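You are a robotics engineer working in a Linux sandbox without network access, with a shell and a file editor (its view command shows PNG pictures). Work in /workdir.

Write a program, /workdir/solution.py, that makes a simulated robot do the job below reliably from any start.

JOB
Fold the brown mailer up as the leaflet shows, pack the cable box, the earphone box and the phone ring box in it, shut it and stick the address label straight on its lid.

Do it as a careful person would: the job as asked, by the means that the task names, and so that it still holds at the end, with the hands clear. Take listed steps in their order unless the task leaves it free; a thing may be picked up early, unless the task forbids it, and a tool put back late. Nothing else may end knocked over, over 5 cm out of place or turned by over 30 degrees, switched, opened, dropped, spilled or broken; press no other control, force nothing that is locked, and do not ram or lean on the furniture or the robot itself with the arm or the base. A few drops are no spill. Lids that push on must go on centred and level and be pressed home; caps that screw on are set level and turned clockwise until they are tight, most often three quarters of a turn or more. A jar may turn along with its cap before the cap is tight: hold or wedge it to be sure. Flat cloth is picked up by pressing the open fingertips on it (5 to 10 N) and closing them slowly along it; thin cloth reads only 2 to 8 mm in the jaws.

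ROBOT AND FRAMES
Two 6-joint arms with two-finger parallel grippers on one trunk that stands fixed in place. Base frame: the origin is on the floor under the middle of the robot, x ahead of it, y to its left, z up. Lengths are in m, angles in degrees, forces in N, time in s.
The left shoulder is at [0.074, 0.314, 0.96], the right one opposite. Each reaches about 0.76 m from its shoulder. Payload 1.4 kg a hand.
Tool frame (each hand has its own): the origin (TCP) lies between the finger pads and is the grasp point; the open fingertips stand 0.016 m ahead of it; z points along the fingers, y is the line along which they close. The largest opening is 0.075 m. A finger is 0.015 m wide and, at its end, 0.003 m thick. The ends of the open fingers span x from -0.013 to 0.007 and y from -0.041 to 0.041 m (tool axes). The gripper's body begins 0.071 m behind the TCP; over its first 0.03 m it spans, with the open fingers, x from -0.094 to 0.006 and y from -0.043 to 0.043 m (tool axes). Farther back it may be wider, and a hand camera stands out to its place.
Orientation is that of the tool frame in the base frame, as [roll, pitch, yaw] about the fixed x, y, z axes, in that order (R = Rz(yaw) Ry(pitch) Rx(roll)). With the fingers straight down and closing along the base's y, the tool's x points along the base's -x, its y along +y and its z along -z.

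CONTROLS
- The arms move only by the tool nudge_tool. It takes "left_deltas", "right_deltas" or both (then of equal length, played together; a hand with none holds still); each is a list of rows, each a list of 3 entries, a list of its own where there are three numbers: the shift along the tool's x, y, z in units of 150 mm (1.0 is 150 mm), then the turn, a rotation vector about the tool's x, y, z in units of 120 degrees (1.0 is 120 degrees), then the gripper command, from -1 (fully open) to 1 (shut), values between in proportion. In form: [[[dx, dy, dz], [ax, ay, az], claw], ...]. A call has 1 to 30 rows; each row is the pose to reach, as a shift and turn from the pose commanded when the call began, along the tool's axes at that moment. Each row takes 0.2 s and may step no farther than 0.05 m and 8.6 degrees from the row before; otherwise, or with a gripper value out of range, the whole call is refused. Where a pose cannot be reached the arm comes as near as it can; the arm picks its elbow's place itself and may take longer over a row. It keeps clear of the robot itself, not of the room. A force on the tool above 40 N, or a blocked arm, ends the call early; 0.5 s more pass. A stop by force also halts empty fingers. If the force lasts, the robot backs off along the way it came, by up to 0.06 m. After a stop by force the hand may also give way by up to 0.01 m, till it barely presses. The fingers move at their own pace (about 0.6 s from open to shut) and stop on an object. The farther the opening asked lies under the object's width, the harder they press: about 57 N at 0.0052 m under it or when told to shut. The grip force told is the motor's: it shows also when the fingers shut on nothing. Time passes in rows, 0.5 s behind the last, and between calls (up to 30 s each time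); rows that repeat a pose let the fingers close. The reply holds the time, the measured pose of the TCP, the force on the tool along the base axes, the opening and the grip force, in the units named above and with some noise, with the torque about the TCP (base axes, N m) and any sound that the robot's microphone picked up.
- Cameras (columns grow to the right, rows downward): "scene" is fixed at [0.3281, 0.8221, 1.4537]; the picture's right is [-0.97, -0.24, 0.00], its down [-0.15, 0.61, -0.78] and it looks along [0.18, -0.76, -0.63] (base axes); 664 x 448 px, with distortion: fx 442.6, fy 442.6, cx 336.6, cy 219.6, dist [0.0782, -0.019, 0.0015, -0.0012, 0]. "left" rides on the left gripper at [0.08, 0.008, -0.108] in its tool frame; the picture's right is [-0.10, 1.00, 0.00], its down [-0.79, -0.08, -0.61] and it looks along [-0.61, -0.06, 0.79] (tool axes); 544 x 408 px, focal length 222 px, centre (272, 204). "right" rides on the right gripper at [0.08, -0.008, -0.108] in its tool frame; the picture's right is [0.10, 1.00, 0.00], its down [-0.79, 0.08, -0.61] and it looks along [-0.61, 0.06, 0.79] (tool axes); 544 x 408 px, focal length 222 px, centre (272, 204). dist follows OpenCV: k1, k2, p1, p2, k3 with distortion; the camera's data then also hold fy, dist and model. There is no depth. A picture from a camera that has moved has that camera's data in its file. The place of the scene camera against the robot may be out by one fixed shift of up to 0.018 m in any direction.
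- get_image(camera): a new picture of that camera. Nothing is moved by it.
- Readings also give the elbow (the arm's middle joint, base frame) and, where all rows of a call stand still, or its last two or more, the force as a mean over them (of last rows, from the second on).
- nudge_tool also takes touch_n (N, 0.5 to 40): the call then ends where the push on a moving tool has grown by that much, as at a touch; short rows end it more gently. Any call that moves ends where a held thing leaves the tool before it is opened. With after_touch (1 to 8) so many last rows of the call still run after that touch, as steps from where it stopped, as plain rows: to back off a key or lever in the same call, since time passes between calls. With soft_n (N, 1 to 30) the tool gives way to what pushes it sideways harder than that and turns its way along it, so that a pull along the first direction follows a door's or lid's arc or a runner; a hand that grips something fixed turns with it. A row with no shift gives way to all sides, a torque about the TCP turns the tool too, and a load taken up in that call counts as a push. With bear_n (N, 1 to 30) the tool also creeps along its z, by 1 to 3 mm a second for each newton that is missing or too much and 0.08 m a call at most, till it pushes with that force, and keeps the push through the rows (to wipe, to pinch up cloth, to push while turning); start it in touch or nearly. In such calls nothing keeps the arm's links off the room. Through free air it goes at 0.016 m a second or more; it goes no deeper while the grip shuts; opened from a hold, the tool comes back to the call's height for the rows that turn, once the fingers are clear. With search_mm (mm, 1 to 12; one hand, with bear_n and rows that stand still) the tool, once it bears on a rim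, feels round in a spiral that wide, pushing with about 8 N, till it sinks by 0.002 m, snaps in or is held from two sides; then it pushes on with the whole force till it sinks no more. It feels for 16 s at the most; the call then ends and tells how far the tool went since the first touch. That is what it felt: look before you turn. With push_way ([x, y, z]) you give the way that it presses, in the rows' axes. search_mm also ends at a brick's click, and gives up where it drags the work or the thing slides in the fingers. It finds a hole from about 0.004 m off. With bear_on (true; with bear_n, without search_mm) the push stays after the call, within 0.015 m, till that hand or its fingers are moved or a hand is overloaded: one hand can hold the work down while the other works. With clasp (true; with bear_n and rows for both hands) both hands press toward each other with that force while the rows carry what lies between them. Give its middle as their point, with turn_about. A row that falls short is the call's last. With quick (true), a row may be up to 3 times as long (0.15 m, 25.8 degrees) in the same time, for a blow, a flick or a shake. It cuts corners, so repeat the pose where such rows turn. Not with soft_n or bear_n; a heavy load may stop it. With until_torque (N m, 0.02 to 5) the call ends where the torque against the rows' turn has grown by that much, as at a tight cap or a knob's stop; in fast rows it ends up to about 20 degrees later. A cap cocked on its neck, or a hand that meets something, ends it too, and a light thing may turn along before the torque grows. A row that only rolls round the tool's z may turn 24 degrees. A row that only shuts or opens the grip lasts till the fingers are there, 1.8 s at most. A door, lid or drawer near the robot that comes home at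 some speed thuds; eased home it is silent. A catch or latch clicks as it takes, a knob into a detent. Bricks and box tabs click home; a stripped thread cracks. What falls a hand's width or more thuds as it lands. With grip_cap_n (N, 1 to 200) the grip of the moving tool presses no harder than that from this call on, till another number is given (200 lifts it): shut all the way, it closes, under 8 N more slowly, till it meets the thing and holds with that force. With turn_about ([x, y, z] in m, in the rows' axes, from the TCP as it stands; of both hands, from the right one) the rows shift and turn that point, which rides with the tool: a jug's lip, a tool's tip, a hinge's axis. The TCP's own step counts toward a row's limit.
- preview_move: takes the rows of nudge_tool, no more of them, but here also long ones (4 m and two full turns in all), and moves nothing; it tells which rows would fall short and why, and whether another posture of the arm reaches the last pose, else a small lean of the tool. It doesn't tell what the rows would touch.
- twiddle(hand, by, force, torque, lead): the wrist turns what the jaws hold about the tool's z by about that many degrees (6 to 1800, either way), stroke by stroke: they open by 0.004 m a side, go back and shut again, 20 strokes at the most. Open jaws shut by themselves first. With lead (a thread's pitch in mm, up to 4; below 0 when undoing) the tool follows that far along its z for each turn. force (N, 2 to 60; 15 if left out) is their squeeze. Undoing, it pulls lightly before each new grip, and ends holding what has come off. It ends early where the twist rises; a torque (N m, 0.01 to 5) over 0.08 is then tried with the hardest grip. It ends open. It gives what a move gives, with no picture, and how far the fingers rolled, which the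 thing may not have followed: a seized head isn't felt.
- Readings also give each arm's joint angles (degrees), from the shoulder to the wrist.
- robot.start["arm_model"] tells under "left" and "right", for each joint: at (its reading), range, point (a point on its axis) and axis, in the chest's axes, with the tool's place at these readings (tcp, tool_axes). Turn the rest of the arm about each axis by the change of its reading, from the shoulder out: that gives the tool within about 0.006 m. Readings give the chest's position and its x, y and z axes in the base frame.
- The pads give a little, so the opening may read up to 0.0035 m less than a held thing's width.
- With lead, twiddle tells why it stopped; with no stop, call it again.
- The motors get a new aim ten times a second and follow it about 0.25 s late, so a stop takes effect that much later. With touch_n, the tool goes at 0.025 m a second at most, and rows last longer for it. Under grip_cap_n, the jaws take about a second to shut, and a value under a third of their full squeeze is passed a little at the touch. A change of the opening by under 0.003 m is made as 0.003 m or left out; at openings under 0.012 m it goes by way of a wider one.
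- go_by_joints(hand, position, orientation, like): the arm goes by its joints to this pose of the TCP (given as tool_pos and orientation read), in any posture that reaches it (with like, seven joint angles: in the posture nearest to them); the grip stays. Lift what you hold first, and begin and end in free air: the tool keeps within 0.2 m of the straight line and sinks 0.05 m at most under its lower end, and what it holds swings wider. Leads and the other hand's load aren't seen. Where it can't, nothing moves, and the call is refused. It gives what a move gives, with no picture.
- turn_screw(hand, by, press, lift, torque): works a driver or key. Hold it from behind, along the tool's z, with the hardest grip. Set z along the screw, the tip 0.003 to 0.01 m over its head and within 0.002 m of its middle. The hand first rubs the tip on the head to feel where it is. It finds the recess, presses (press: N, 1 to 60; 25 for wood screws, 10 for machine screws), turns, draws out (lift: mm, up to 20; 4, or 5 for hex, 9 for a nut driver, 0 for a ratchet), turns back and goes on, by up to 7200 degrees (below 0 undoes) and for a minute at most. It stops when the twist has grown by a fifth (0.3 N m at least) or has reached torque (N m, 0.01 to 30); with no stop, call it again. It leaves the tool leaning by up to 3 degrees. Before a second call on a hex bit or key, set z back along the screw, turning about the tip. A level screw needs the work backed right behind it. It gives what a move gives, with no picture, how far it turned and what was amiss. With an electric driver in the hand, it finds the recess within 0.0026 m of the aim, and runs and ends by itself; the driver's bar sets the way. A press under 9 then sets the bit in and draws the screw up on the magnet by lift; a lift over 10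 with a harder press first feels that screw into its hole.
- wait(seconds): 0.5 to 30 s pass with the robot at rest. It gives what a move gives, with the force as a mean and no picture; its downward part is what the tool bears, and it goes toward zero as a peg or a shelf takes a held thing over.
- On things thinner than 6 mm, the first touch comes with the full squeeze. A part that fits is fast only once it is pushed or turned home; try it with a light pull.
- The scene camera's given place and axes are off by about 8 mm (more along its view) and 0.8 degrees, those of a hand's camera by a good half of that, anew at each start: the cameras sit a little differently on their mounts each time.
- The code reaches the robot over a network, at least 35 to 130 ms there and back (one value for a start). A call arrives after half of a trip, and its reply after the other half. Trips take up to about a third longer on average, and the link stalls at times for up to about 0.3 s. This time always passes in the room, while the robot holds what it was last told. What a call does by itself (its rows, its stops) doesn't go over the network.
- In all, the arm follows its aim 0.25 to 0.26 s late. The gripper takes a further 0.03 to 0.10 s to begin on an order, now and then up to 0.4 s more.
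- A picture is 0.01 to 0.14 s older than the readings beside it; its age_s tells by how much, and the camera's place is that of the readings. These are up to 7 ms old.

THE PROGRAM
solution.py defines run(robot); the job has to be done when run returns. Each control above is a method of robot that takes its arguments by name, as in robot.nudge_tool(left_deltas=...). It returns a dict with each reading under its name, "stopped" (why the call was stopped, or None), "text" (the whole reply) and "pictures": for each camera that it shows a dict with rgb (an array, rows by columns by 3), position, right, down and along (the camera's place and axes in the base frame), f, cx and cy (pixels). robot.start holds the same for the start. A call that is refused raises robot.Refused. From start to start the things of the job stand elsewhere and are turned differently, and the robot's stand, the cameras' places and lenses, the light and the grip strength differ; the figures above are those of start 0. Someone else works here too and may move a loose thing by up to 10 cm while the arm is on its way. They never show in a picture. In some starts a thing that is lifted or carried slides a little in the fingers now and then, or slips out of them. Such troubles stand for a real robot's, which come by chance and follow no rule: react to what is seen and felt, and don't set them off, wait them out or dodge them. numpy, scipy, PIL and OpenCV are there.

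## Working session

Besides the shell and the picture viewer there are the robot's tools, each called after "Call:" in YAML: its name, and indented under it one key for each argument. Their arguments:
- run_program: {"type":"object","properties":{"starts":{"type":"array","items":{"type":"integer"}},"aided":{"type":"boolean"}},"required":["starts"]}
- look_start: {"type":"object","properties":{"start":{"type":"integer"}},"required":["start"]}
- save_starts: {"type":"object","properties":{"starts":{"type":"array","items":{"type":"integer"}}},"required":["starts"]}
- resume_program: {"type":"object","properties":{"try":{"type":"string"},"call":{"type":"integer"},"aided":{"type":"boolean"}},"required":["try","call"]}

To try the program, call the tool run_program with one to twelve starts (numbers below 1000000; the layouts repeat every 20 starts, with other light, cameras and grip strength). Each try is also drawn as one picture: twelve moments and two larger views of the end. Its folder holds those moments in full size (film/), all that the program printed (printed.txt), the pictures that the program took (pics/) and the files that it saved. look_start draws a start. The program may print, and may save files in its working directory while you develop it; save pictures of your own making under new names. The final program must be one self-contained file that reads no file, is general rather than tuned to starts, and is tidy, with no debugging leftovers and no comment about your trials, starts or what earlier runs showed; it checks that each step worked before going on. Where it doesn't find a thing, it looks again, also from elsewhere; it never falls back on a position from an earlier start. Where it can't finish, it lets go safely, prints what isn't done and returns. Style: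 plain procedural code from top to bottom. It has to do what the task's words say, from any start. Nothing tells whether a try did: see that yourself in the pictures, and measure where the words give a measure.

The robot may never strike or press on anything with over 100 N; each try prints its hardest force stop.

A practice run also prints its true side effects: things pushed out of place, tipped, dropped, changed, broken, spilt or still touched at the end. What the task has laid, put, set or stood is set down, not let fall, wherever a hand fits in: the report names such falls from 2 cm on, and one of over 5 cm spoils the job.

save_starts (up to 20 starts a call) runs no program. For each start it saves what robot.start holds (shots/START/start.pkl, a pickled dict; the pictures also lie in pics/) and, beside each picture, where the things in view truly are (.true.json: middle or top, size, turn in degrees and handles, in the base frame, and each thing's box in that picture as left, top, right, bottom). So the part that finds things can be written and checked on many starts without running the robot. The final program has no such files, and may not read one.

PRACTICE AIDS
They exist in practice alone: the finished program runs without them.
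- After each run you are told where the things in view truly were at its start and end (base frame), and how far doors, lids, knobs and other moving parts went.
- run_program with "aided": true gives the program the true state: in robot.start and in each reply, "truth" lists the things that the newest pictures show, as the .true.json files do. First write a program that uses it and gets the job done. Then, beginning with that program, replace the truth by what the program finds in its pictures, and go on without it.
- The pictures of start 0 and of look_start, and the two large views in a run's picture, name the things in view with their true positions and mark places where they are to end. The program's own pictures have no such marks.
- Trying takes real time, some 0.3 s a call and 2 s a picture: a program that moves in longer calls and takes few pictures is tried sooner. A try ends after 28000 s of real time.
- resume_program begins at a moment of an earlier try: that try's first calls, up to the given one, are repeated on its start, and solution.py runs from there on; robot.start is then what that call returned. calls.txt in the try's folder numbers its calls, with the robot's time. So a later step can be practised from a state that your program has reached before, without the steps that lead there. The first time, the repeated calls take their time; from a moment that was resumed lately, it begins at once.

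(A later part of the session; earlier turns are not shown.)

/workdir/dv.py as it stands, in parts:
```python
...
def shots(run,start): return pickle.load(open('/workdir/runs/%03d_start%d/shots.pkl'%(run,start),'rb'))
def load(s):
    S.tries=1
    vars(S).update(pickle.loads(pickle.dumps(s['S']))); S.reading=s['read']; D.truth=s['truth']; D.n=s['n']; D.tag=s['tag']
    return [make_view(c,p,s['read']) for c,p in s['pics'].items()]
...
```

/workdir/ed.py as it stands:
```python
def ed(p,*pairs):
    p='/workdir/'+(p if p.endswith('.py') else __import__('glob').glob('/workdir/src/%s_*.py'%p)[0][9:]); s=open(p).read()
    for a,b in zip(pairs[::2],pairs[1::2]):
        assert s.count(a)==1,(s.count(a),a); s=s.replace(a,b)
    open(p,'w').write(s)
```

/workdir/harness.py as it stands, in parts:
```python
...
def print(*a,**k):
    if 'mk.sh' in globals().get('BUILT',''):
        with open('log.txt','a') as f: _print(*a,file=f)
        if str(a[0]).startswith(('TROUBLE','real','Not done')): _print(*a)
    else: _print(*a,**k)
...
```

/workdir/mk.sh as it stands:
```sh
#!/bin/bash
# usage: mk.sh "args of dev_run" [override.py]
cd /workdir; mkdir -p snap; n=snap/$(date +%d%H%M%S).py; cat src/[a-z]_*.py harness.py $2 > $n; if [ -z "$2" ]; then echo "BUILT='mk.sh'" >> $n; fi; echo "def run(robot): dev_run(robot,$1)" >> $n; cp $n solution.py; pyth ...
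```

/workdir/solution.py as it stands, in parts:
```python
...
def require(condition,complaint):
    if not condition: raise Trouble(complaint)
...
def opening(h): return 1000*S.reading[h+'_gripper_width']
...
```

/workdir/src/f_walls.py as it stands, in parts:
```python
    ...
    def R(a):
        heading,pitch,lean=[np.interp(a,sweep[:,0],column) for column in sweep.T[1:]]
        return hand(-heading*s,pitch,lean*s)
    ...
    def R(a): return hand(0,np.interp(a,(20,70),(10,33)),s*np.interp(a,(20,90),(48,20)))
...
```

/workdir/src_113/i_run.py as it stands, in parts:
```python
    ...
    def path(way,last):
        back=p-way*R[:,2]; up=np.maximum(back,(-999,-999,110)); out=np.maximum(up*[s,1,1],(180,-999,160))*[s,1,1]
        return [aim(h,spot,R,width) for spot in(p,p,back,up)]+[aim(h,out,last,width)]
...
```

View /workdir/v/a.png

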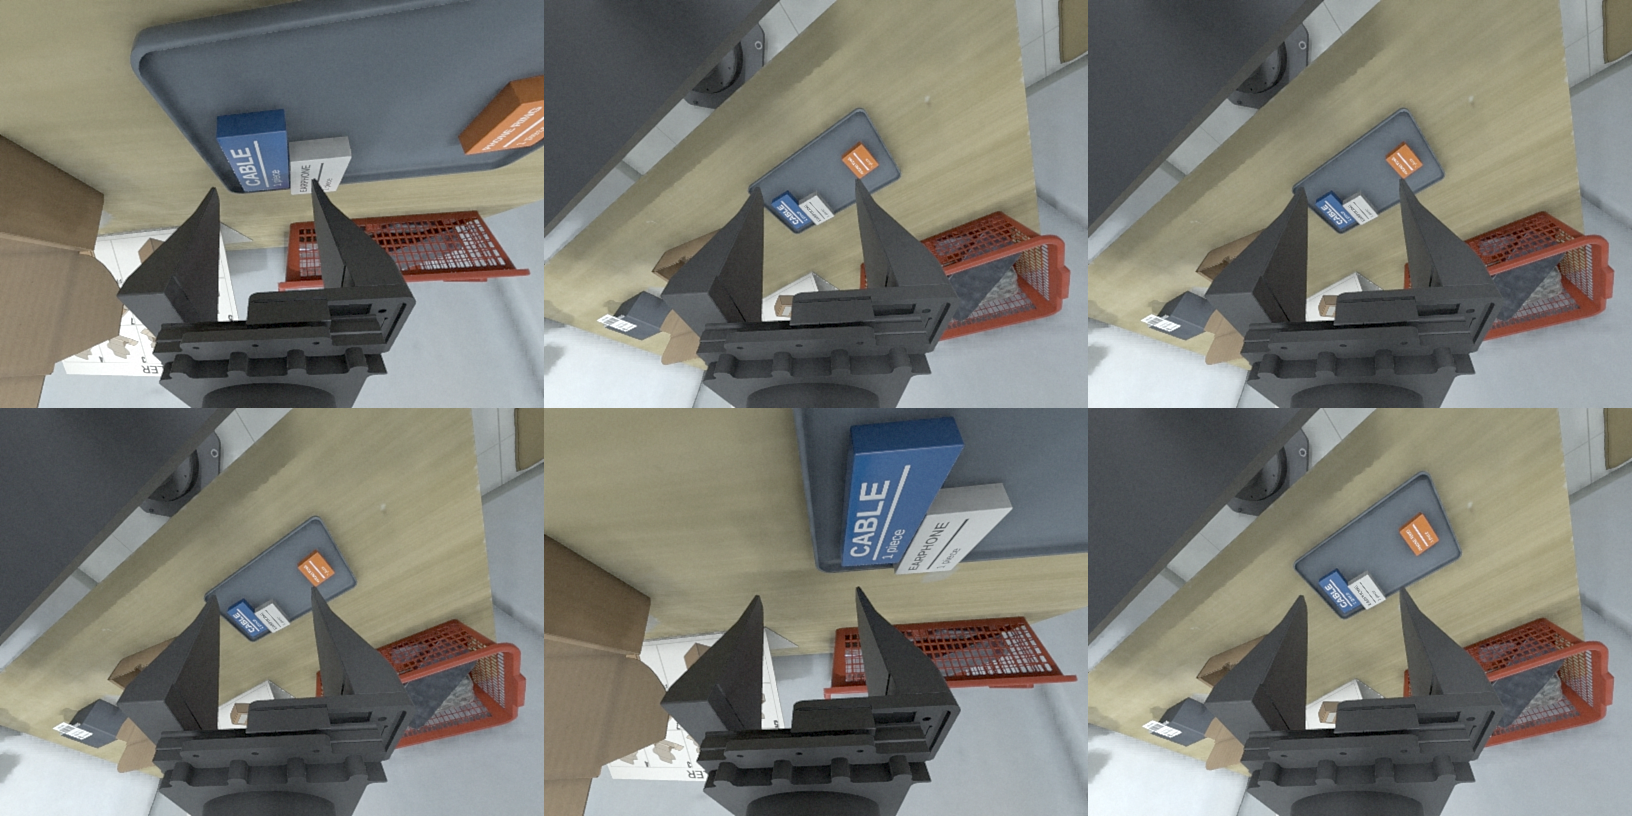

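```bash
cd /workdir && cat runs/113_start409/printed.txt; sed -n '640,700p' runs/113_start409/calls.txt | cut -c1-110; ls runs/113_start409/pics | grep png | tail -40 | tr '\n' ' '
```

```text
pack, try 1: the cable box is not between the fingers.
pack, try 2: the cable box is not between the fingers.
pack, try 3: the cable box is not between the fingers.
Not done: pack cable box, pack earphone box, pack phone ring box, ready lid, fold flap, fold wing right, fold wing left, shut lid, stick label
640 576.0 s get_image
641 576.0 s get_image
642 576.4 s preview_move
643 578.2 s nudge_tool
644 578.2 s preview_move
645 579.4 s nudge_tool
646 579.5 s get_image
647 579.5 s get_image
648 579.8 s preview_move
649 580.5 s nudge_tool
650 580.6 s preview_move
651 581.8 s nudge_tool
652 581.8 s preview_move
653 586.8 s nudge_tool
654 586.9 s preview_move
655 589.5 s nudge_tool
656 589.5 s preview_move
657 591.5 s nudge_tool
532_scene.png 535_left.png 536_right.png 537_scene.png 575_left.png 576_right.png 577_scene.png 588_left.png 589_right.png 590_scene.png 597_left.png 598_right.png 599_scene.png 604_left.png 605_right.png 606_scene.png 609_left.png 610_scene.png 615_left.png 616_scene.png 623_left.png 624_scene.png 635_left.png 636_right.png 637_scene.png 638_left.png 639_scene.png 642_left.png 643_scene.png 648_left.png 649_scene.png 660_left.png 661_right.png 662_scene.png 663_left.png 664_scene.png 667_left.png 668_scene.png 673_left.png 674_scene.png 
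```

```bash
cd /workdir && python3 - <<'E'
import cv2,numpy as np
T=[cv2.imread('runs/113_start409/pics/%d_left.png'%n) for n in (604,609,615,623,638,642)]
im=np.vstack([np.hstack(T[:3]),np.hstack(T[3:])]); cv2.imwrite('v/a.png',(255*(im/255.)**.7).astype(np.uint8))
E
```

```text
(no output)
```

View /workdir/v/a.png

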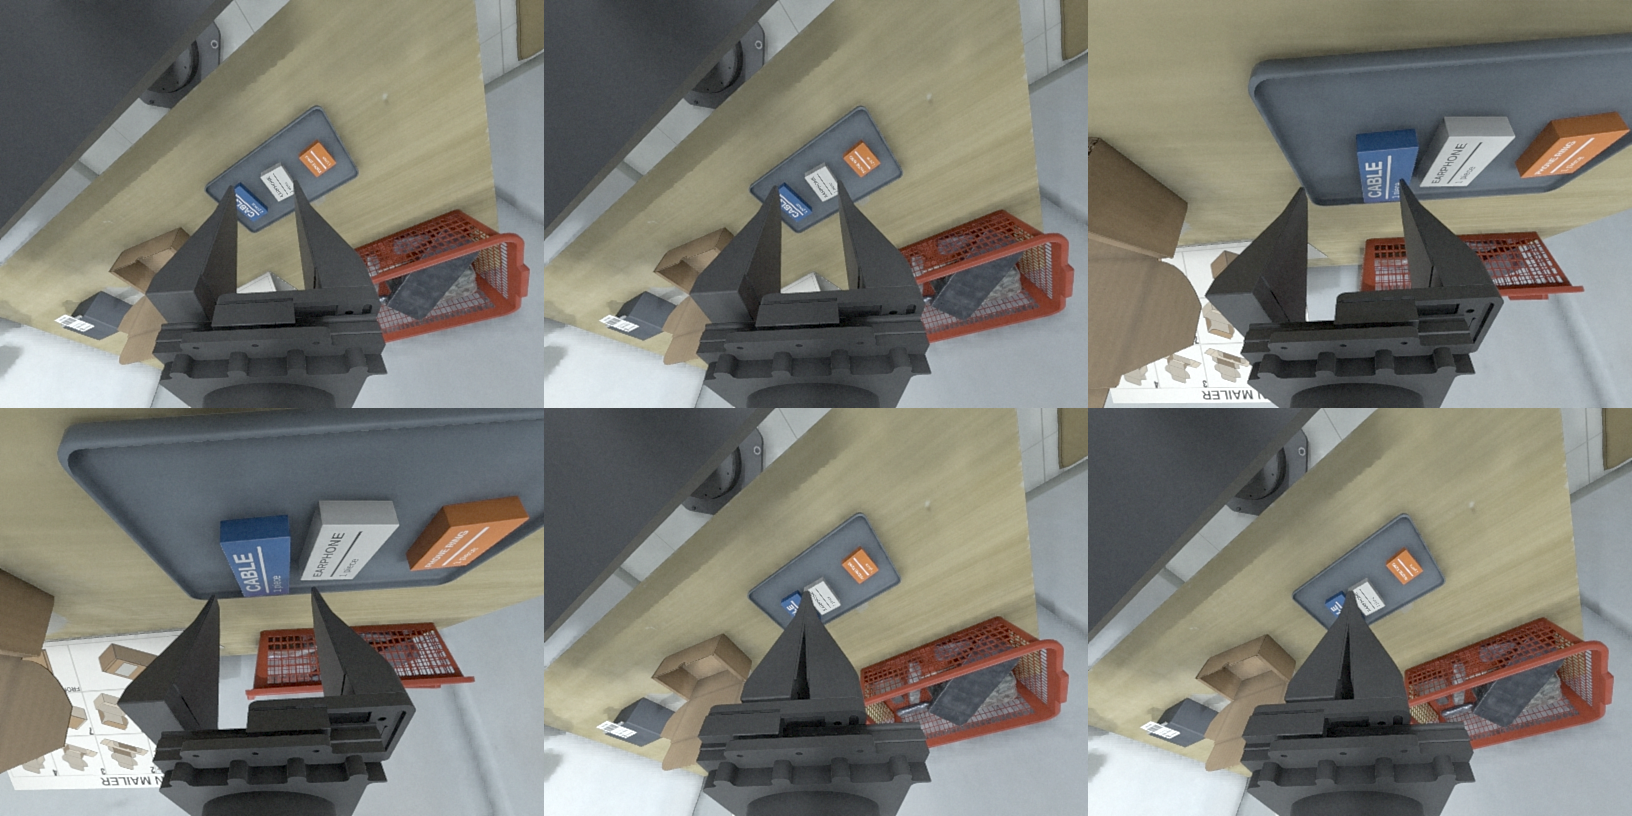

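```bash
cd /workdir && cat > k20.py <<'E'
import pickle,glob,numpy as np,os
from multiprocessing import Pool
N=('cable box','earphone box','phone ring box')
def corners(t):
    a=np.radians(t['yaw']); R=np.array([[np.cos(a),-np.sin(a)],[np.sin(a),np.cos(a)]]); s=np.array(t['size'][:2])*500
    k=np.linspace(-1,1,21); e=np.r_[np.c_[k,0*k+1],np.c_[k,0*k-1],np.c_[0*k+1,k],np.c_[0*k-1,k]]
    return (e*s)@R.T+np.array(t['centre'][:2])*1000,R
def job(d):
    try: sh=pickle.load(open(d+'/shots.pkl','rb'))
    except Exception: return ''
    out=[]; first={}; done=set()
    for s in sh:
        T=s['truth']
        for n in N:
            if n not in T or n in done or 'picking tray' not in T: continue
            c=np.array(T[n]['centre'])*1000; first.setdefault(n,(c,T[n]['yaw']))
            if np.linalg.norm(c-first[n][0])>8:
                done.add(n)
                if c[1]>80 and c[2]<770:
                    pts,_=corners(T[n]); tr=T['picking tray']; _,R=corners(tr); l=(pts-np.array(tr['centre'][:2])*1000)@R
                    rim=np.array(tr['size'][:2])*500-abs(l).max(0)
                    gap=[np.linalg.norm(pts[:,None]-corners(T[o])[0],axis=2).min() for o in N if o!=n and o in T]
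                    out.append('%s %s moved %s turn %d rim %s gap %s [%s]'%(d[5:],n[:3],(c-first[n][0]).round(),(T[n]['yaw']-first[n][1]+180)%360-180,rim.round(),np.round(gap),s['tag'][:20]))
    return '\n'.join(out)
ds=[d for d in sorted(glob.glob('runs/*')) if os.path.exists(d+'/shots.pkl')]
print(len(ds))
with Pool(4) as p:
    for o in p.imap(job,ds):
        if o: print(o)
E
timeout 550 python3 k20.py
```

```text
52
101_start22 cab moved [-9.  8.  0.] turn -3 rim [24. 26.] gap [ 32. 114.] [look<drag<slide]
101_start22 ear moved [-7.  4.  0.] turn -3 rim [33. 98.] gap [32. 33.] [look<drag<slide]
101_start31 ear moved [ 55. -41.   0.] turn 0 rim [32. 34.] gap [294. 101.] [pick<pack]
101_start32 pho moved [39. 49.  0.] turn 0 rim [42. 86.] gap [292. 345.] [pick<pack]
101_start37 ear moved [-38. -34.   0.] turn 4 rim [36. 53.] gap [292.  85.] [pick<pack]
103_start200 pho moved [-16. -56.   0.] turn 1 rim [30. 82.] gap [352. 400.] [pick<pack]
103_start213 ear moved [-47.  30.   0.] turn 0 rim [36. 44.] gap [328.  87.] [pick<pack]
112_start318 ear moved [-2. 58.  0.] turn 0 rim [38. 43.] gap [360.  91.] [pick<pack]
119_start409 cab moved [18. 14.  0.] turn 1 rim [20. 19.] gap [  5. 119.] [pick<pack]
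119_start409 ear moved [16. 18.  0.] turn 2 rim [ 5. 64.] gap [ 5. 76.] [pick<pack]
119_start409 pho moved [15. 13.  0.] turn 1 rim [48. 24.] gap [119.  76.] [pick<pack]
120_start409 cab moved [ 7. 20.  0.] turn -1 rim [20. 18.] gap [  1. 121.] [grip<pick<pack]
120_start409 ear moved [ 9. 19.  0.] turn 0 rim [ 3. 60.] gap [ 1. 81.] [grip<pick<pack]
120_start409 pho moved [12. 21.  0.] turn -2 rim [48. 24.] gap [121.  81.] [grip<pick<pack]
121_start409 cab moved [-41.  46.   0.] turn -2 rim [18. 20.] gap [  0. 120.] [grip<pick<pack]
121_start409 ear moved [-39.  43.   0.] turn -1 rim [ 2. 60.] gap [ 0. 82.] [grip<pick<pack]
121_start409 pho moved [-35.  46.   0.] turn -3 rim [48. 24.] gap [120.  82.] [grip<pick<pack]
```

```bash
cd /workdir && sed -n '580,600p' runs/113_start409/calls.txt; grep -hE "^[0-9]+ (pick|grip):" runs/11[2-9]_*/trace.txt runs/103_*/trace.txt | awk '{print}' | grep -oE "F\[[^]]*\] w[0-9.]+ r" | grep -oE "w[0-9.]+" | tr -d w | awk '{printf "%.0f\n",$1}' | sort -n | uniq -c | tr '\n' ';'
```

```text
580 535.5 s preview_move
581 536.3 s nudge_tool
582 536.4 s get_image
583 536.4 s get_image
584 536.9 s preview_move
585 538.6 s nudge_tool
586 538.7 s preview_move
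587 539.8 s nudge_tool
588 539.9 s get_image
589 540.0 s get_image
590 540.3 s preview_move
591 541.2 s nudge_tool
592 541.4 s preview_move
593 542.1 s nudge_tool
594 542.2 s preview_move
595 543.4 s nudge_tool
596 543.4 s get_image
597 543.5 s get_image
598 543.8 s preview_move
599 544.5 s nudge_tool
600 544.6 s preview_move
      2 38;     45 39;      1 40;      1 48;     16 49;     32 50;     11 60;     37 61;     16 63;    122 64;      1 66;      5 73;    122 74;    122 75;
```

Call:
resume_program:
  try: "113_start409"
  call: 589
  aided: true

```text
start 409: the program ran to its end; ended at 690 s after 216 calls; force stops 0; side effects: none; picture: runs/122_start409/film.png
truly, at the start (base frame, m): brown mailer middle [0.324, -0.079, 0.751], turned -93.0 degrees; cable box middle [0.395, 0.192, 0.762], turned -175.0 degrees; brown mailer inside top [0.328, -0.079, 0.753], turned -93.0 degrees; earphone box middle [0.392, 0.27, 0.762], turned 177.0 degrees; phone ring box middle [0.39, 0.348, 0.762], turned -172.0 degrees; address label middle [0.411, -0.415, 0.825], turned -90.0 degrees; brown mailer right outer wall middle [0.317, -0.196, 0.751], turned to -0.0 degrees (shut 90.0, open 0.0); picking tray middle [0.392, 0.27, 0.757], turned -178.0 degrees; brown mailer right front ear middle [0.239, -0.182, 0.751], turned to -0.0 degrees (shut 90.0, open 0.0); brown mailer front wall middle [0.244, -0.074, 0.751], turned to 0.0 degrees (shut 90.0, open 0.0); brown mailer left inner wall middle [0.334, 0.102, 0.751], turned to -0.0 degrees (shut 90.0, open 0.0); brown mailer right wall top middle [0.315, -0.229, 0.751], turned to -0.0 degrees (shut 90.0, open 0.0); brown mailer right back ear middle [0.397, -0.191, 0.751], turned to 0.0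 degrees (shut 90.0, open 0.0); brown mailer back wall middle [0.404, -0.084, 0.751], turned to -0.0 degrees (shut 90.0, open 0.0); brown mailer left wall top middle [0.332, 0.071, 0.751], turned to -0.0 degrees (shut 90.0, open 0.0); brown mailer right inner wall middle [0.313, -0.26, 0.751], turned to -0.0 degrees (shut 90.0, open 0.0)
truly, at the end (base frame, m): brown mailer middle [0.407, -0.069, 0.751], turned -99.0 degrees; cable box middle [0.419, -0.032, 0.761], turned 171.0 degrees; brown mailer inside top [0.411, -0.07, 0.753], turned -99.0 degrees; earphone box middle [0.432, -0.096, 0.761], turned 82.0 degrees; phone ring box middle [0.391, -0.09, 0.761], turned 81.0 degrees; address label middle [0.411, -0.415, 0.825], turned -90.0 degrees; brown mailer left lid wing middle [0.472, 0.02, 0.86], turned to -0.0 degrees (shut 90.0, open 0.0); brown mailer left wall top middle [0.42, 0.015, 0.81], turned to 85.0 degrees (shut 90.0, open 0.0); picking tray middle [0.392, 0.271, 0.757], turned -178.0 degrees; brown mailer left outer wall middle [0.42, 0.018, 0.781], turned to 89.5 degrees (shut 90.0, open 0.0); brown mailer left inner wall middle [0.419, 0.011, 0.782], turned to 94.3 degrees (shut 90.0, open 0.0); left drawer of the table middle [0.398, 0.21, 0.655], slid to 0.0 (shut 0.0, open 0.31); brown mailer lid middle [0.458, -0.077, 0.859], turned to -0.9 degrees (shut 90.0, open 0.0); brown mailer tuck flap middle [0.458, -0.077, 0.935], turned to 0.9 degrees (shut 90.0, open 0.0); brown mailer front wall middle [0.356, -0.061, 0.78], turned to 90.5 degrees (shut 90.0, open 0.0); brown mailer right lid wing middle [0.443, -0.174, 0.86], turned to -1.3 degrees (shut 90.0, open 0.0)
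truly, parts that move: brown mailer right outer wall turns from 90 (shut) to 0 (open) degrees: -0 at the start, -0 to 90.8 on the way, 89.5 at the end; brown mailer right front ear turns from 90 (shut) to 0 (open) degrees: -0 at the start, -1.4 to 172 on the way, 89.5 at the end; brown mailer front wall turns from 90 (shut) to 0 (open) degrees: 0 at the start, 0 to 97.4 on the way, 90.5 at the end; brown mailer left inner wall turns from 90 (shut) to 0 (open) degrees: -0 at the start, -0.1 to 108.6 on the way, 94.3 at the end; brown mailer right wall top turns from 90 (shut) to 0 (open) degrees: -0 at the start, -0 to 98.7 on the way, 94 at the end; brown mailer right back ear turns from 90 (shut) to 0 (open) degrees: 0 at the start, -76.3 to 172 on the way, 89.5 at the end; brown mailer back wall turns from 90 (shut) to 0 (open) degrees: -0 at the start, -0 to 161.8 on the way, 90.5 at the end; brown mailer left wall top turns from 90 (shut) to 0 (open) degrees: -0 at the start, -0.1 to 87.5 on the way, 85 at the end
  0 restore 133/1 [407 -69 -99] e [-8 -5  0] front=90(+5) back=91(-2) rbe=90(+0) rfe=90(+0) ro=90(+1) rt=94(-10) ri=85(+9) 
== 15 pack cable box call 607 t 543
  1 cable box 56/0 [406 215   3   5] e [-5 -4 -1] tilt 0 
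  2 cable box 32/1 [405 216   2   4] e [-6 -3 -2] tilt 0 
  3 cable box 56/0 [406 215   3   5] e [-5 -4 -1] tilt 0 
  4 phone ring box 42/0 [387 346   7   4] e [-3 -3 -1] tilt 0 
  5 tray 154/9 [392 269  91  -1] 
  6 earphone box 48/0 [390 269  -3   4] e [-2 -2  0] tilt 0 
  7 earphone box 38/0 [389 270  -4   6] e [-3 -1 -1] tilt 0 
   set aside earphone box [391.7 289.2   0. ]
  8 cable box 29/1 [407 216   3   4] e [-4 -3 -1] tilt 0 
  9 pack 145/1 [407 -69 -99] e [-7 -5  0] lo=90(+1) lt=85(+0) li=94(+1) 
  10 held  14/1 [-0.9  1.   0.8]
  12 cable box 15/14 [415 -38 -10   3] e [-4 -6 -1] tilt 0 BAD
== 16 pack earphone box call 691 t 596
  13 earphone box 41/0 [396 285  -4   5] e [-3 -4  0] tilt 0 
  14 earphone box 24/0 [394 288  -4   5] e [-5 -1  0] tilt 0 
  15 pack 141/2 [407 -69 -99] e [-7 -5  0] front=90(-0) 
  16 held  15/0 [-0.   1.  -0.3]
  18 earphone box 19/5 [ 423 -101  -99    3] e [-9 -5 -1] tilt 0 
== 17 pack phone ring box call 735 t 628
  19 phone ring box 42/0 [387 346   7   5] e [-3 -3 -1] tilt 0 
  20 phone ring box 30/0 [386 346   7   5] e [-4 -3 -1] tilt 0 
   stop stopped in row 6 (left hand): the held thing left the tool; the comman
pack, try 1: the phone ring box slipped out.
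   snag ['pack:916', 'require:372']
   peek 21 snag [407 -69 -99] z751 tilt 0
   sync [-1. -0.  3.] [-0. -0.  0.]
  23 phone ring box 0/40 [386 -96 -99   3] e [ -18 -418   86] tilt 0 BAD
  24 phone ring box 44/0 [401 318  -5   5] e [-3 -4  0] tilt 0 
  25 phone ring box 29/0 [400 319  -6   4] e [-4 -3 -1] tilt 0 
  27 held  12/0 [ 1.2 -1.  -2.4]
  29 phone ring box 14/11 [ 384  -96 -100    3] e [-7 -6 -1] tilt 0 BAD
== 18 end call 817 t 690
real 243 s, began 03:52:51
```

```bash
cd /workdir && python3 - <<'E'
from ed import ed
ed('g',"require(abs(opening(h)-width+1)<4,'the %s is not between the fingers'%name)","require(-5<opening(h)-width<1.5,'the %s is not between the fingers'%name)")
E
python3 build.py && cp solution.py snap/final_c.py && rm -rf src_123 && cp -r src src_123 && wc solution.py && python3 -m pyflakes solution.py 2>&1 | head; grep -n "def set_aside" -A75 solution.py; ls runs | sed -E 's/.*start//' | sort -n | uniq | tr '\n' ' '
```

```text
unused set() lines 2242 longest 120
 2242 13473 95691 solution.py
python3.13: No module named pyflakes
1707:def set_aside(name, wanted):
1708-    """Lift a box away from the wanted one and stand it where the tray has most room."""
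1709-    h = 'left'
1710-    gaps = {wanted: 64} | {other: 46 for other in packed_after(wanted) if other != name}
1711-    places = {other: locate_box(other)[:2] for other in gaps}
1712-    x, y, yaw, _ = locate('tray', h, find_tray).x
1713-    spots = [np.array([x, y, 0]) + along * rot(Z, yaw) @ X for along in range(-85, 86, 5)]
1714-    spot = max(spots, key=lambda spot: min(np.linalg.norm(spot[:2] - places[other]) - gaps[other] for other in gaps))
1715-    p, R, _ = grip(name)
1716-    origin, frame = work_frame()
1717-    goal = p + (spot - origin) * [1, 1, 0] @ frame
1718-    width = min(opening(h) + 10, 75)
1719-    go(h, aim(h, p + 25 * Z, R), aim(h, goal + 25 * Z, R), step=20)
1720-    go(h, aim(h, goal, R), step=8)
1721-    go(h, *[aim(h, goal + up, R, width) for up in (0 * Z, 0 * Z, 30 * Z, 80 * Z - 40 * R[:, 2])], step=20,
1722-       grip_cap_n=200)
1723-
1724-
1725-def grip(name):
1726-    """Close the left hand on a box; returns the fingertips' place, the hand's orientation and the box's middle."""
1727-    h = 'left'
1728-    _, size, ends, ahead, _, wanted = ITEMS[name]
1729-    width = size[not ends]
1730-    card = mailer_points()
1731-    home = S.place
1732-    found = locate_box(name)
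1733-
1734-    def margins(option):
1735-        work_at(*found[:2], option[0])
1736-        R = hand(0, option[1])
1737-        aims = [aim(h, p + up, R) for up in (0 * Z, 30 * Z - 50 * R[:, 2], 90 * Z - 50 * R[:, 2])]
1738-        return [min(*room(h, goal, width + 20)[:2], point_gap(card, arm_blocks(h, *goal.pose, width + 20)))
1739-                for goal in aims] + [60 - 2 * abs(option[1] - wanted)]
1740-
1741-    for _ in range(5):
1742-        p = np.array([0, -ahead, found[3] + 6])
1743-        yaw, pitch = best([(found[2] + turn - 90 * ends, pitch) for turn in (-90, 90)
1744-                           for pitch in range(wanted - 20, 38, 5)], margins)
1745-        work_at(*found[:2], yaw)
1746-        R = hand(0, pitch)
1747-        high = aim(h, p + 30 * Z - 50 * R[:, 2], R, min(width + 24, 75))
1748-        go(h, high, step=40)
1749-        go(h, aim(h, p + 30 * Z, R), step=20)
1750-        views = pictures(h, 'scene')
1751-        result = find_near(views, name, found, found)
1752-        require(result.good, 'the %s was not seen from close by' % name)
1753-        adopt(result)
1754-        change = result.x - found
1755-        change[2] = (change[2] + 90) % 180 - 90
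1756-        found = found + change
1757-        work_at(*found[:2], yaw + change[2])
1758-        neighbour = in_the_way(name, views)
1759-        if np.linalg.norm(change[:3]) < 10 and not neighbour:
1760-            break
1761-        go(h, high)
1762-        if neighbour:
1763-            work_at(*home)
1764-            set_aside(neighbour, name)
1765-    else:
1766-        raise Trouble('the %s does not lie free' % name)
1767-    p[2] = found[3] + 6
1768-    trim = settle(h, p + 20 * Z, R) * [1, 1, 0]
1769-    go(h, aim(h, p + trim, R), step=8)
1770-    go(h, *[aim(h, p + trim, R, 0)] * 2, grip_cap_n=12)
1771-    require(-5 < opening(h) - width < 1.5, 'the %s is not between the fingers' % name)
1772-    return p, R, (found[3] + size[2] / 2) * Z
1773-
1774-
1775-def pick(name):
1776-    """Lift a box out of the tray; returns its middle and its axes in the tool frame."""
1777-    h = 'left'
1778-    p, R, middle = grip(name)
1779-    tool, axes = where(h, 0 * Z)
1780-    ends = ITEMS[name][2]
1781-    way = [aim(h, p + up, R) for up in (0 * Z, 30 * Z, 80 * Z - 40 * R[:, 2])]
1782-    S.way_back[h] = way[::-1]
0 1 2 3 4 6 7 8 9 10 12 14 15 18 20 21 22 23 24 25 26 27 28 29 30 31 32 33 34 35 36 37 38 39 100 101 103 104 105 106 108 110 114 115 117 118 200 202 207 209 211 212 213 215 216 219 301 304 305 306 308 310 317 318 400 402 405 407 409 411 412 413 416 417 418 419 
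```

View /workdir/runs/122_start409/film.png

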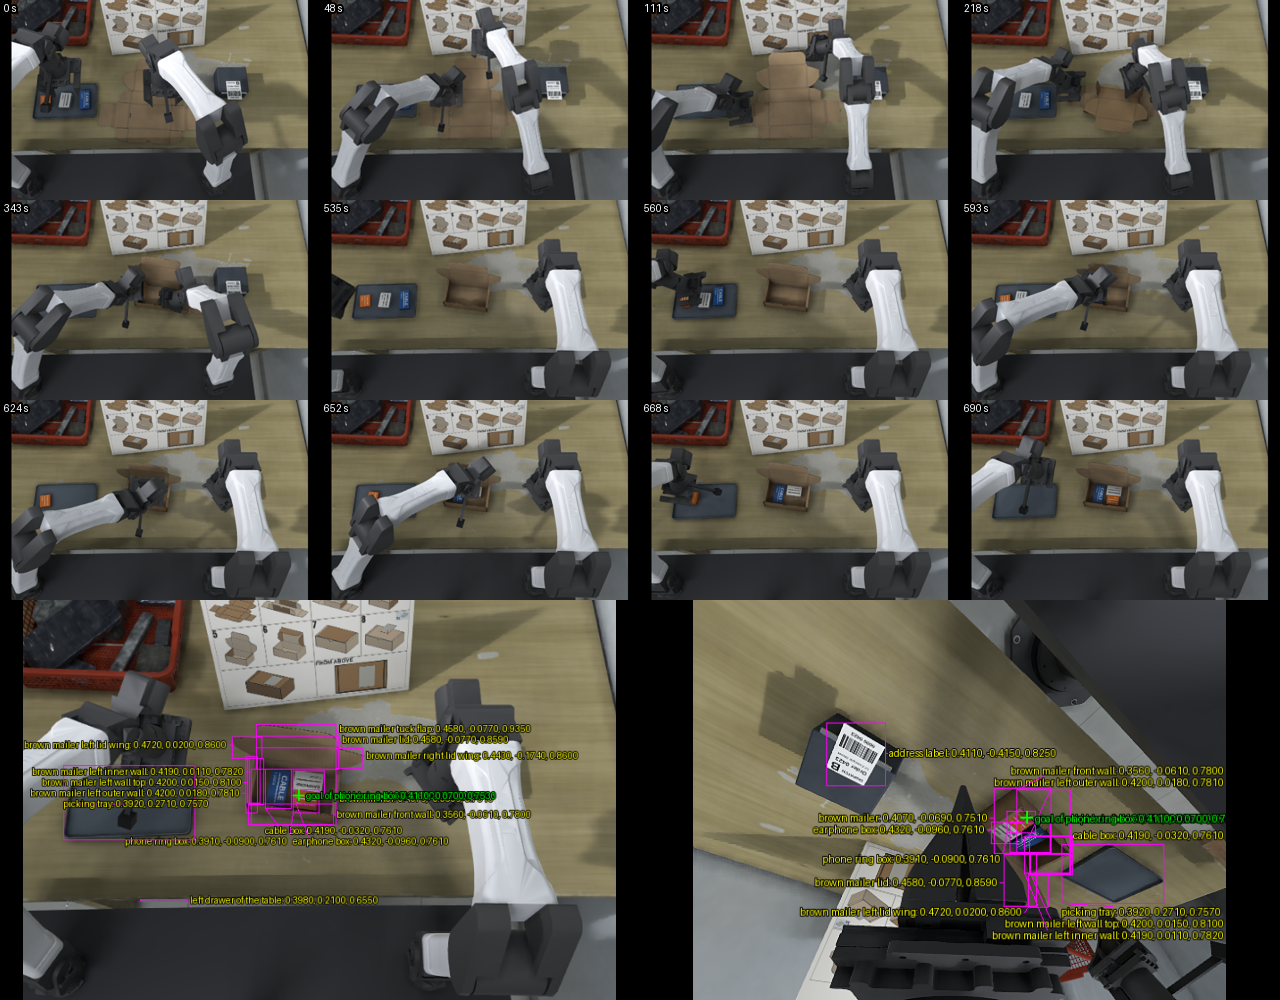

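Call:
run_program:
  starts: [501,503,504,506,508,509,510,511,512,514,515,519]
  aided: false

```text
start 501: the program ran to its end; ended at 691 s after 707 calls; force stops 0; side effects: none; picture: runs/123_start501/film.png
truly, at the start (base frame, m): brown mailer middle [0.418, 0.043, 0.751], turned -58.0 degrees; cable box middle [0.438, 0.452, 0.762], turned -22.0 degrees; brown mailer inside top [0.422, 0.045, 0.753], turned -58.0 degrees; earphone box middle [0.406, 0.381, 0.762], turned -30.0 degrees; phone ring box middle [0.373, 0.31, 0.762], turned -19.0 degrees; address label middle [0.454, -0.355, 0.825], turned -88.0 degrees; label feeder middle [0.498, -0.354, 0.787], turned -88.0 degrees; picking tray middle [0.406, 0.381, 0.757], turned -25.0 degrees; brown mailer right front ear middle [0.408, -0.09, 0.751], turned to -0.0 degrees (shut 90.0, open 0.0); brown mailer right inner wall middle [0.514, -0.111, 0.751], turned to -0.0 degrees (shut 90.0, open 0.0); brown mailer left inner wall middle [0.323, 0.197, 0.751], turned to -0.0 degrees (shut 90.0, open 0.0); brown mailer right wall top middle [0.497, -0.085, 0.751], turned to -0.0 degrees (shut 90.0, open 0.0); brown mailer right outer wall middle [0.48, -0.057, 0.751], turned to -0.0 degrees (shut 90.0, open 0.0); brown mailer left wall top middle [0.339, 0.17, 0.751], turned to -0.0 degrees (shut 90.0, open 0.0)
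truly, at the end (base frame, m): brown mailer middle [0.379, -0.047, 0.751], turned -89.0 degrees; cable box middle [0.341, 0.064, 0.758], turned 6.0 degrees; brown mailer inside top [0.383, -0.047, 0.753], turned -89.0 degrees; earphone box middle [0.406, 0.383, 0.762], turned -30.0 degrees; phone ring box middle [0.373, 0.312, 0.762], turned -19.0 degrees; address label middle [0.454, -0.355, 0.825], turned -88.0 degrees; brown mailer right lid wing middle [0.434, -0.144, 0.86], turned to -1.3 degrees (shut 90.0, open 0.0); picking tray middle [0.406, 0.383, 0.757], turned -25.0 degrees; brown mailer right wall top middle [0.381, -0.132, 0.809], turned to 91.5 degrees (shut 90.0, open 0.0); brown mailer right outer wall middle [0.381, -0.135, 0.781], turned to 89.5 degrees (shut 90.0, open 0.0); brown mailer right inner wall middle [0.381, -0.128, 0.781], turned to 87.8 degrees (shut 90.0, open 0.0); label feeder middle [0.498, -0.354, 0.787], turned -88.0 degrees; brown mailer tuck flap middle [0.431, -0.046, 0.935], turned to 0.9 degrees (shut 90.0, open 0.0); brown mailer left lid wing middle [0.428, 0.052, 0.86], turned to -0.0 degrees (shut 90.0, open 0.0); brown mailer lid middle [0.431, -0.046, 0.859], turned to -1.0 degrees (shut 90.0, open 0.0); brown mailer front wall middle [0.328, -0.048, 0.78], turned to 90.2 degrees (shut 90.0, open 0.0)
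truly, parts that move: brown mailer right front ear turns from 90 (shut) to 0 (open) degrees: -0 at the start, -1.5 to 172 on the way, 89.5 at the end; brown mailer right inner wall turns from 90 (shut) to 0 (open) degrees: -0 at the start, -0 to 109.1 on the way, 87.8 at the end; brown mailer left inner wall turns from 90 (shut) to 0 (open) degrees: -0 at the start, -0 to 110.6 on the way, 98.4 at the end; brown mailer right wall top turns from 90 (shut) to 0 (open) degrees: -0 at the start, -0 to 98.3 on the way, 91.5 at the end; brown mailer right outer wall turns from 90 (shut) to 0 (open) degrees: -0 at the start, -0 to 90.6 on the way, 89.5 at the end; brown mailer left wall top turns from 90 (shut) to 0 (open) degrees: -0 at the start, -0.2 to 81.1 on the way, 80.8 at the end; brown mailer left outer wall turns from 90 (shut) to 0 (open) degrees: -0 at the start, -3.1 to 90.9 on the way, 89.6 at the end; brown mailer left back ear turns from 90 (shut) to 0 (open) degrees: 0 at the start, -44.1 to 172 on the way, 89.5 at the end
pack, try 1: the cable box slipped out.
pack, try 2: the cable box slipped out.
pack, try 3: the cable box slipped out.
Not done: pack cable box, pack earphone box, pack phone ring box, ready lid, fold flap, fold wing right, fold wing left, shut lid, stick label

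start 503: the program ran to its end; ended at 899 s after 985 calls; force stops 0; side effects: none; picture: runs/123_start503/film.png
truly, at the start (base frame, m): brown mailer middle [0.43, -0.072, 0.751], turned -104.0 degrees; cable box middle [0.527, 0.238, 0.762], turned -113.0 degrees; brown mailer inside top [0.434, -0.073, 0.753], turned -104.0 degrees; earphone box middle [0.457, 0.272, 0.762], turned -121.0 degrees; phone ring box middle [0.387, 0.306, 0.762], turned -110.0 degrees; address label middle [0.512, -0.431, 0.825], turned -89.0 degrees; brown mailer right inner wall middle [0.387, -0.248, 0.751], turned to -0.0 degrees (shut 90.0, open 0.0); brown mailer right wall top middle [0.395, -0.217, 0.751], turned to -0.0 degrees (shut 90.0, open 0.0); label feeder middle [0.556, -0.43, 0.787], turned -89.0 degrees; brown mailer right outer wall middle [0.402, -0.186, 0.751], turned to -0.0 degrees (shut 90.0, open 0.0); brown mailer right front ear middle [0.328, -0.158, 0.751], turned to -0.0 degrees (shut 90.0, open 0.0); picking tray middle [0.457, 0.272, 0.757], turned -116.0 degrees; right drawer of the table middle [0.498, -0.39, 0.655], slid to 0.0 (shut 0.0, open 0.31); brown mailer right back ear middle [0.482, -0.195, 0.751], turned to 0.0 degrees (shut 90.0, open 0.0); brown mailer right lid wing middle [0.562, -0.205, 0.751], turned to 0.0 degrees (shut 90.0, open 0.0)
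truly, at the end (base frame, m): address label middle [0.401, 0.021, 0.809], turned -99.0 degrees; brown mailer left wall top middle [0.41, 0.123, 0.81], turned to 88.7 degrees (shut 90.0, open 0.0); picking tray middle [0.461, 0.278, 0.757], turned -116.0 degrees; brown mailer left outer wall middle [0.41, 0.126, 0.781], turned to 89.5 degrees (shut 90.0, open 0.0); brown mailer left inner wall middle [0.41, 0.119, 0.781], turned to 90.6 degrees (shut 90.0, open 0.0); brown mailer left lid wing middle [0.41, 0.11, 0.787], turned to 103.3 degrees (shut 90.0, open 0.0); brown mailer right wall top middle [0.391, -0.047, 0.81], turned to 87.4 degrees (shut 90.0, open 0.0); brown mailer right outer wall middle [0.39, -0.05, 0.781], turned to 89.5 degrees (shut 90.0, open 0.0); brown mailer front wall middle [0.349, 0.044, 0.78], turned to 89.3 degrees (shut 90.0, open 0.0); label feeder middle [0.556, -0.43, 0.787], turned -89.0 degrees; brown mailer right inner wall middle [0.391, -0.043, 0.782], turned to 91.9 degrees (shut 90.0, open 0.0); brown mailer lid middle [0.401, 0.038, 0.807], turned to 91.5 degrees (shut 90.0, open 0.0); brown mailer back wall middle [0.451, 0.032, 0.781], turned to 91.2 degrees (shut 90.0, open 0.0); right drawer of the table middle [0.498, -0.39, 0.655], slid to 0.0 (shut 0.0, open 0.31); left drawer of the table middle [0.498, 0.21, 0.655], slid to 0.0 (shut 0.0, open 0.31)
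truly, parts that move: brown mailer right inner wall turns from 90 (shut) to 0 (open) degrees: -0 at the start, -0 to 110.8 on the way, 91.9 at the end; brown mailer right wall top turns from 90 (shut) to 0 (open) degrees: -0 at the start, -0 to 98.5 on the way, 87.4 at the end; brown mailer right outer wall turns from 90 (shut) to 0 (open) degrees: -0 at the start, -0 to 90.5 on the way, 89.5 at the end; brown mailer right front ear turns from 90 (shut) to 0 (open) degrees: -0 at the start, -1.5 to 172 on the way, 89.5 at the end; right drawer of the table slides from 0 (shut) to 310 (open) mm: 0 at the start, 0 to 0 on the way, 0 at the end; brown mailer right back ear turns from 90 (shut) to 0 (open) degrees: 0 at the start, -77 to 172 on the way, 89.4 at the end; brown mailer right lid wing turns from 90 (shut) to 0 (open) degrees: 0 at the start, -6.8 to 172 on the way, 103.2 at the end; brown mailer front wall turns from 90 (shut) to 0 (open) degrees: 0 at the start, -1.5 to 97.1 on the way, 89.3 at the end
The mailer is folded, packed, shut and labelled.

start 504: the program ran to its end; ended at 831 s after 990 calls; force stops 0; side effects: none; picture: runs/123_start504/film.png
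truly, at the start (base frame, m): brown mailer middle [0.274, -0.079, 0.751], turned -81.0 degrees; cable box middle [0.29, 0.231, 0.762], turned 160.0 degrees; brown mailer inside top [0.278, -0.079, 0.753], turned -81.0 degrees; earphone box middle [0.321, 0.303, 0.762], turned 152.0 degrees; phone ring box middle [0.352, 0.375, 0.762], turned 163.0 degrees; address label middle [0.361, -0.415, 0.825], turned -90.0 degrees; brown mailer front wall middle [0.195, -0.092, 0.751], turned to 0.0 degrees (shut 90.0, open 0.0); brown mailer back wall middle [0.353, -0.067, 0.751], turned to -0.0 degrees (shut 90.0, open 0.0); brown mailer left outer wall middle [0.255, 0.037, 0.751], turned to -0.0 degrees (shut 90.0, open 0.0); brown mailer left front ear middle [0.179, 0.014, 0.751], turned to -0.0 degrees (shut 90.0, open 0.0); brown mailer right outer wall middle [0.292, -0.196, 0.751], turned to -0.0 degrees (shut 90.0, open 0.0); brown mailer left back ear middle [0.335, 0.039, 0.751], turned to 0.0 degrees (shut 90.0, open 0.0); brown mailer right front ear middle [0.213, -0.198, 0.751], turned to -0.0 degrees (shut 90.0, open 0.0); brown mailer left wall top middle [0.25, 0.068, 0.751], turned to -0.0 degrees (shut 90.0, open 0.0); brown mailer right back ear middle [0.369, -0.173, 0.751], turned to 0.0 degrees (shut 90.0, open 0.0); brown mailer left inner wall middle [0.245, 0.1, 0.751], turned to -0.0 degrees (shut 90.0, open 0.0)
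truly, at the end (base frame, m): address label middle [0.4, 0.034, 0.809], turned -94.0 degrees; picking tray middle [0.321, 0.306, 0.757], turned 157.0 degrees; label feeder middle [0.405, -0.415, 0.787], turned -90.0 degrees; brown mailer left wall top middle [0.406, 0.133, 0.81], turned to 82.1 degrees (shut 90.0, open 0.0); brown mailer left outer wall middle [0.407, 0.136, 0.781], turned to 89.6 degrees (shut 90.0, open 0.0); brown mailer left inner wall middle [0.406, 0.129, 0.782], turned to 97.1 degrees (shut 90.0, open 0.0); brown mailer left lid wing middle [0.406, 0.119, 0.787], turned to 103.3 degrees (shut 90.0, open 0.0); brown mailer right wall top middle [0.392, -0.037, 0.809], turned to 91.4 degrees (shut 90.0, open 0.0); brown mailer front wall middle [0.348, 0.052, 0.78], turned to 89.3 degrees (shut 90.0, open 0.0); brown mailer tuck flap middle [0.351, 0.052, 0.779], turned to 88.0 degrees (shut 90.0, open 0.0); brown mailer lid middle [0.4, 0.048, 0.807], turned to 91.5 degrees (shut 90.0, open 0.0); brown mailer right outer wall middle [0.392, -0.041, 0.781], turned to 89.5 degrees (shut 90.0, open 0.0); brown mailer right inner wall middle [0.393, -0.033, 0.781], turned to 87.9 degrees (shut 90.0, open 0.0); brown mailer back wall middle [0.45, 0.044, 0.781], turned to 91.2 degrees (shut 90.0, open 0.0)
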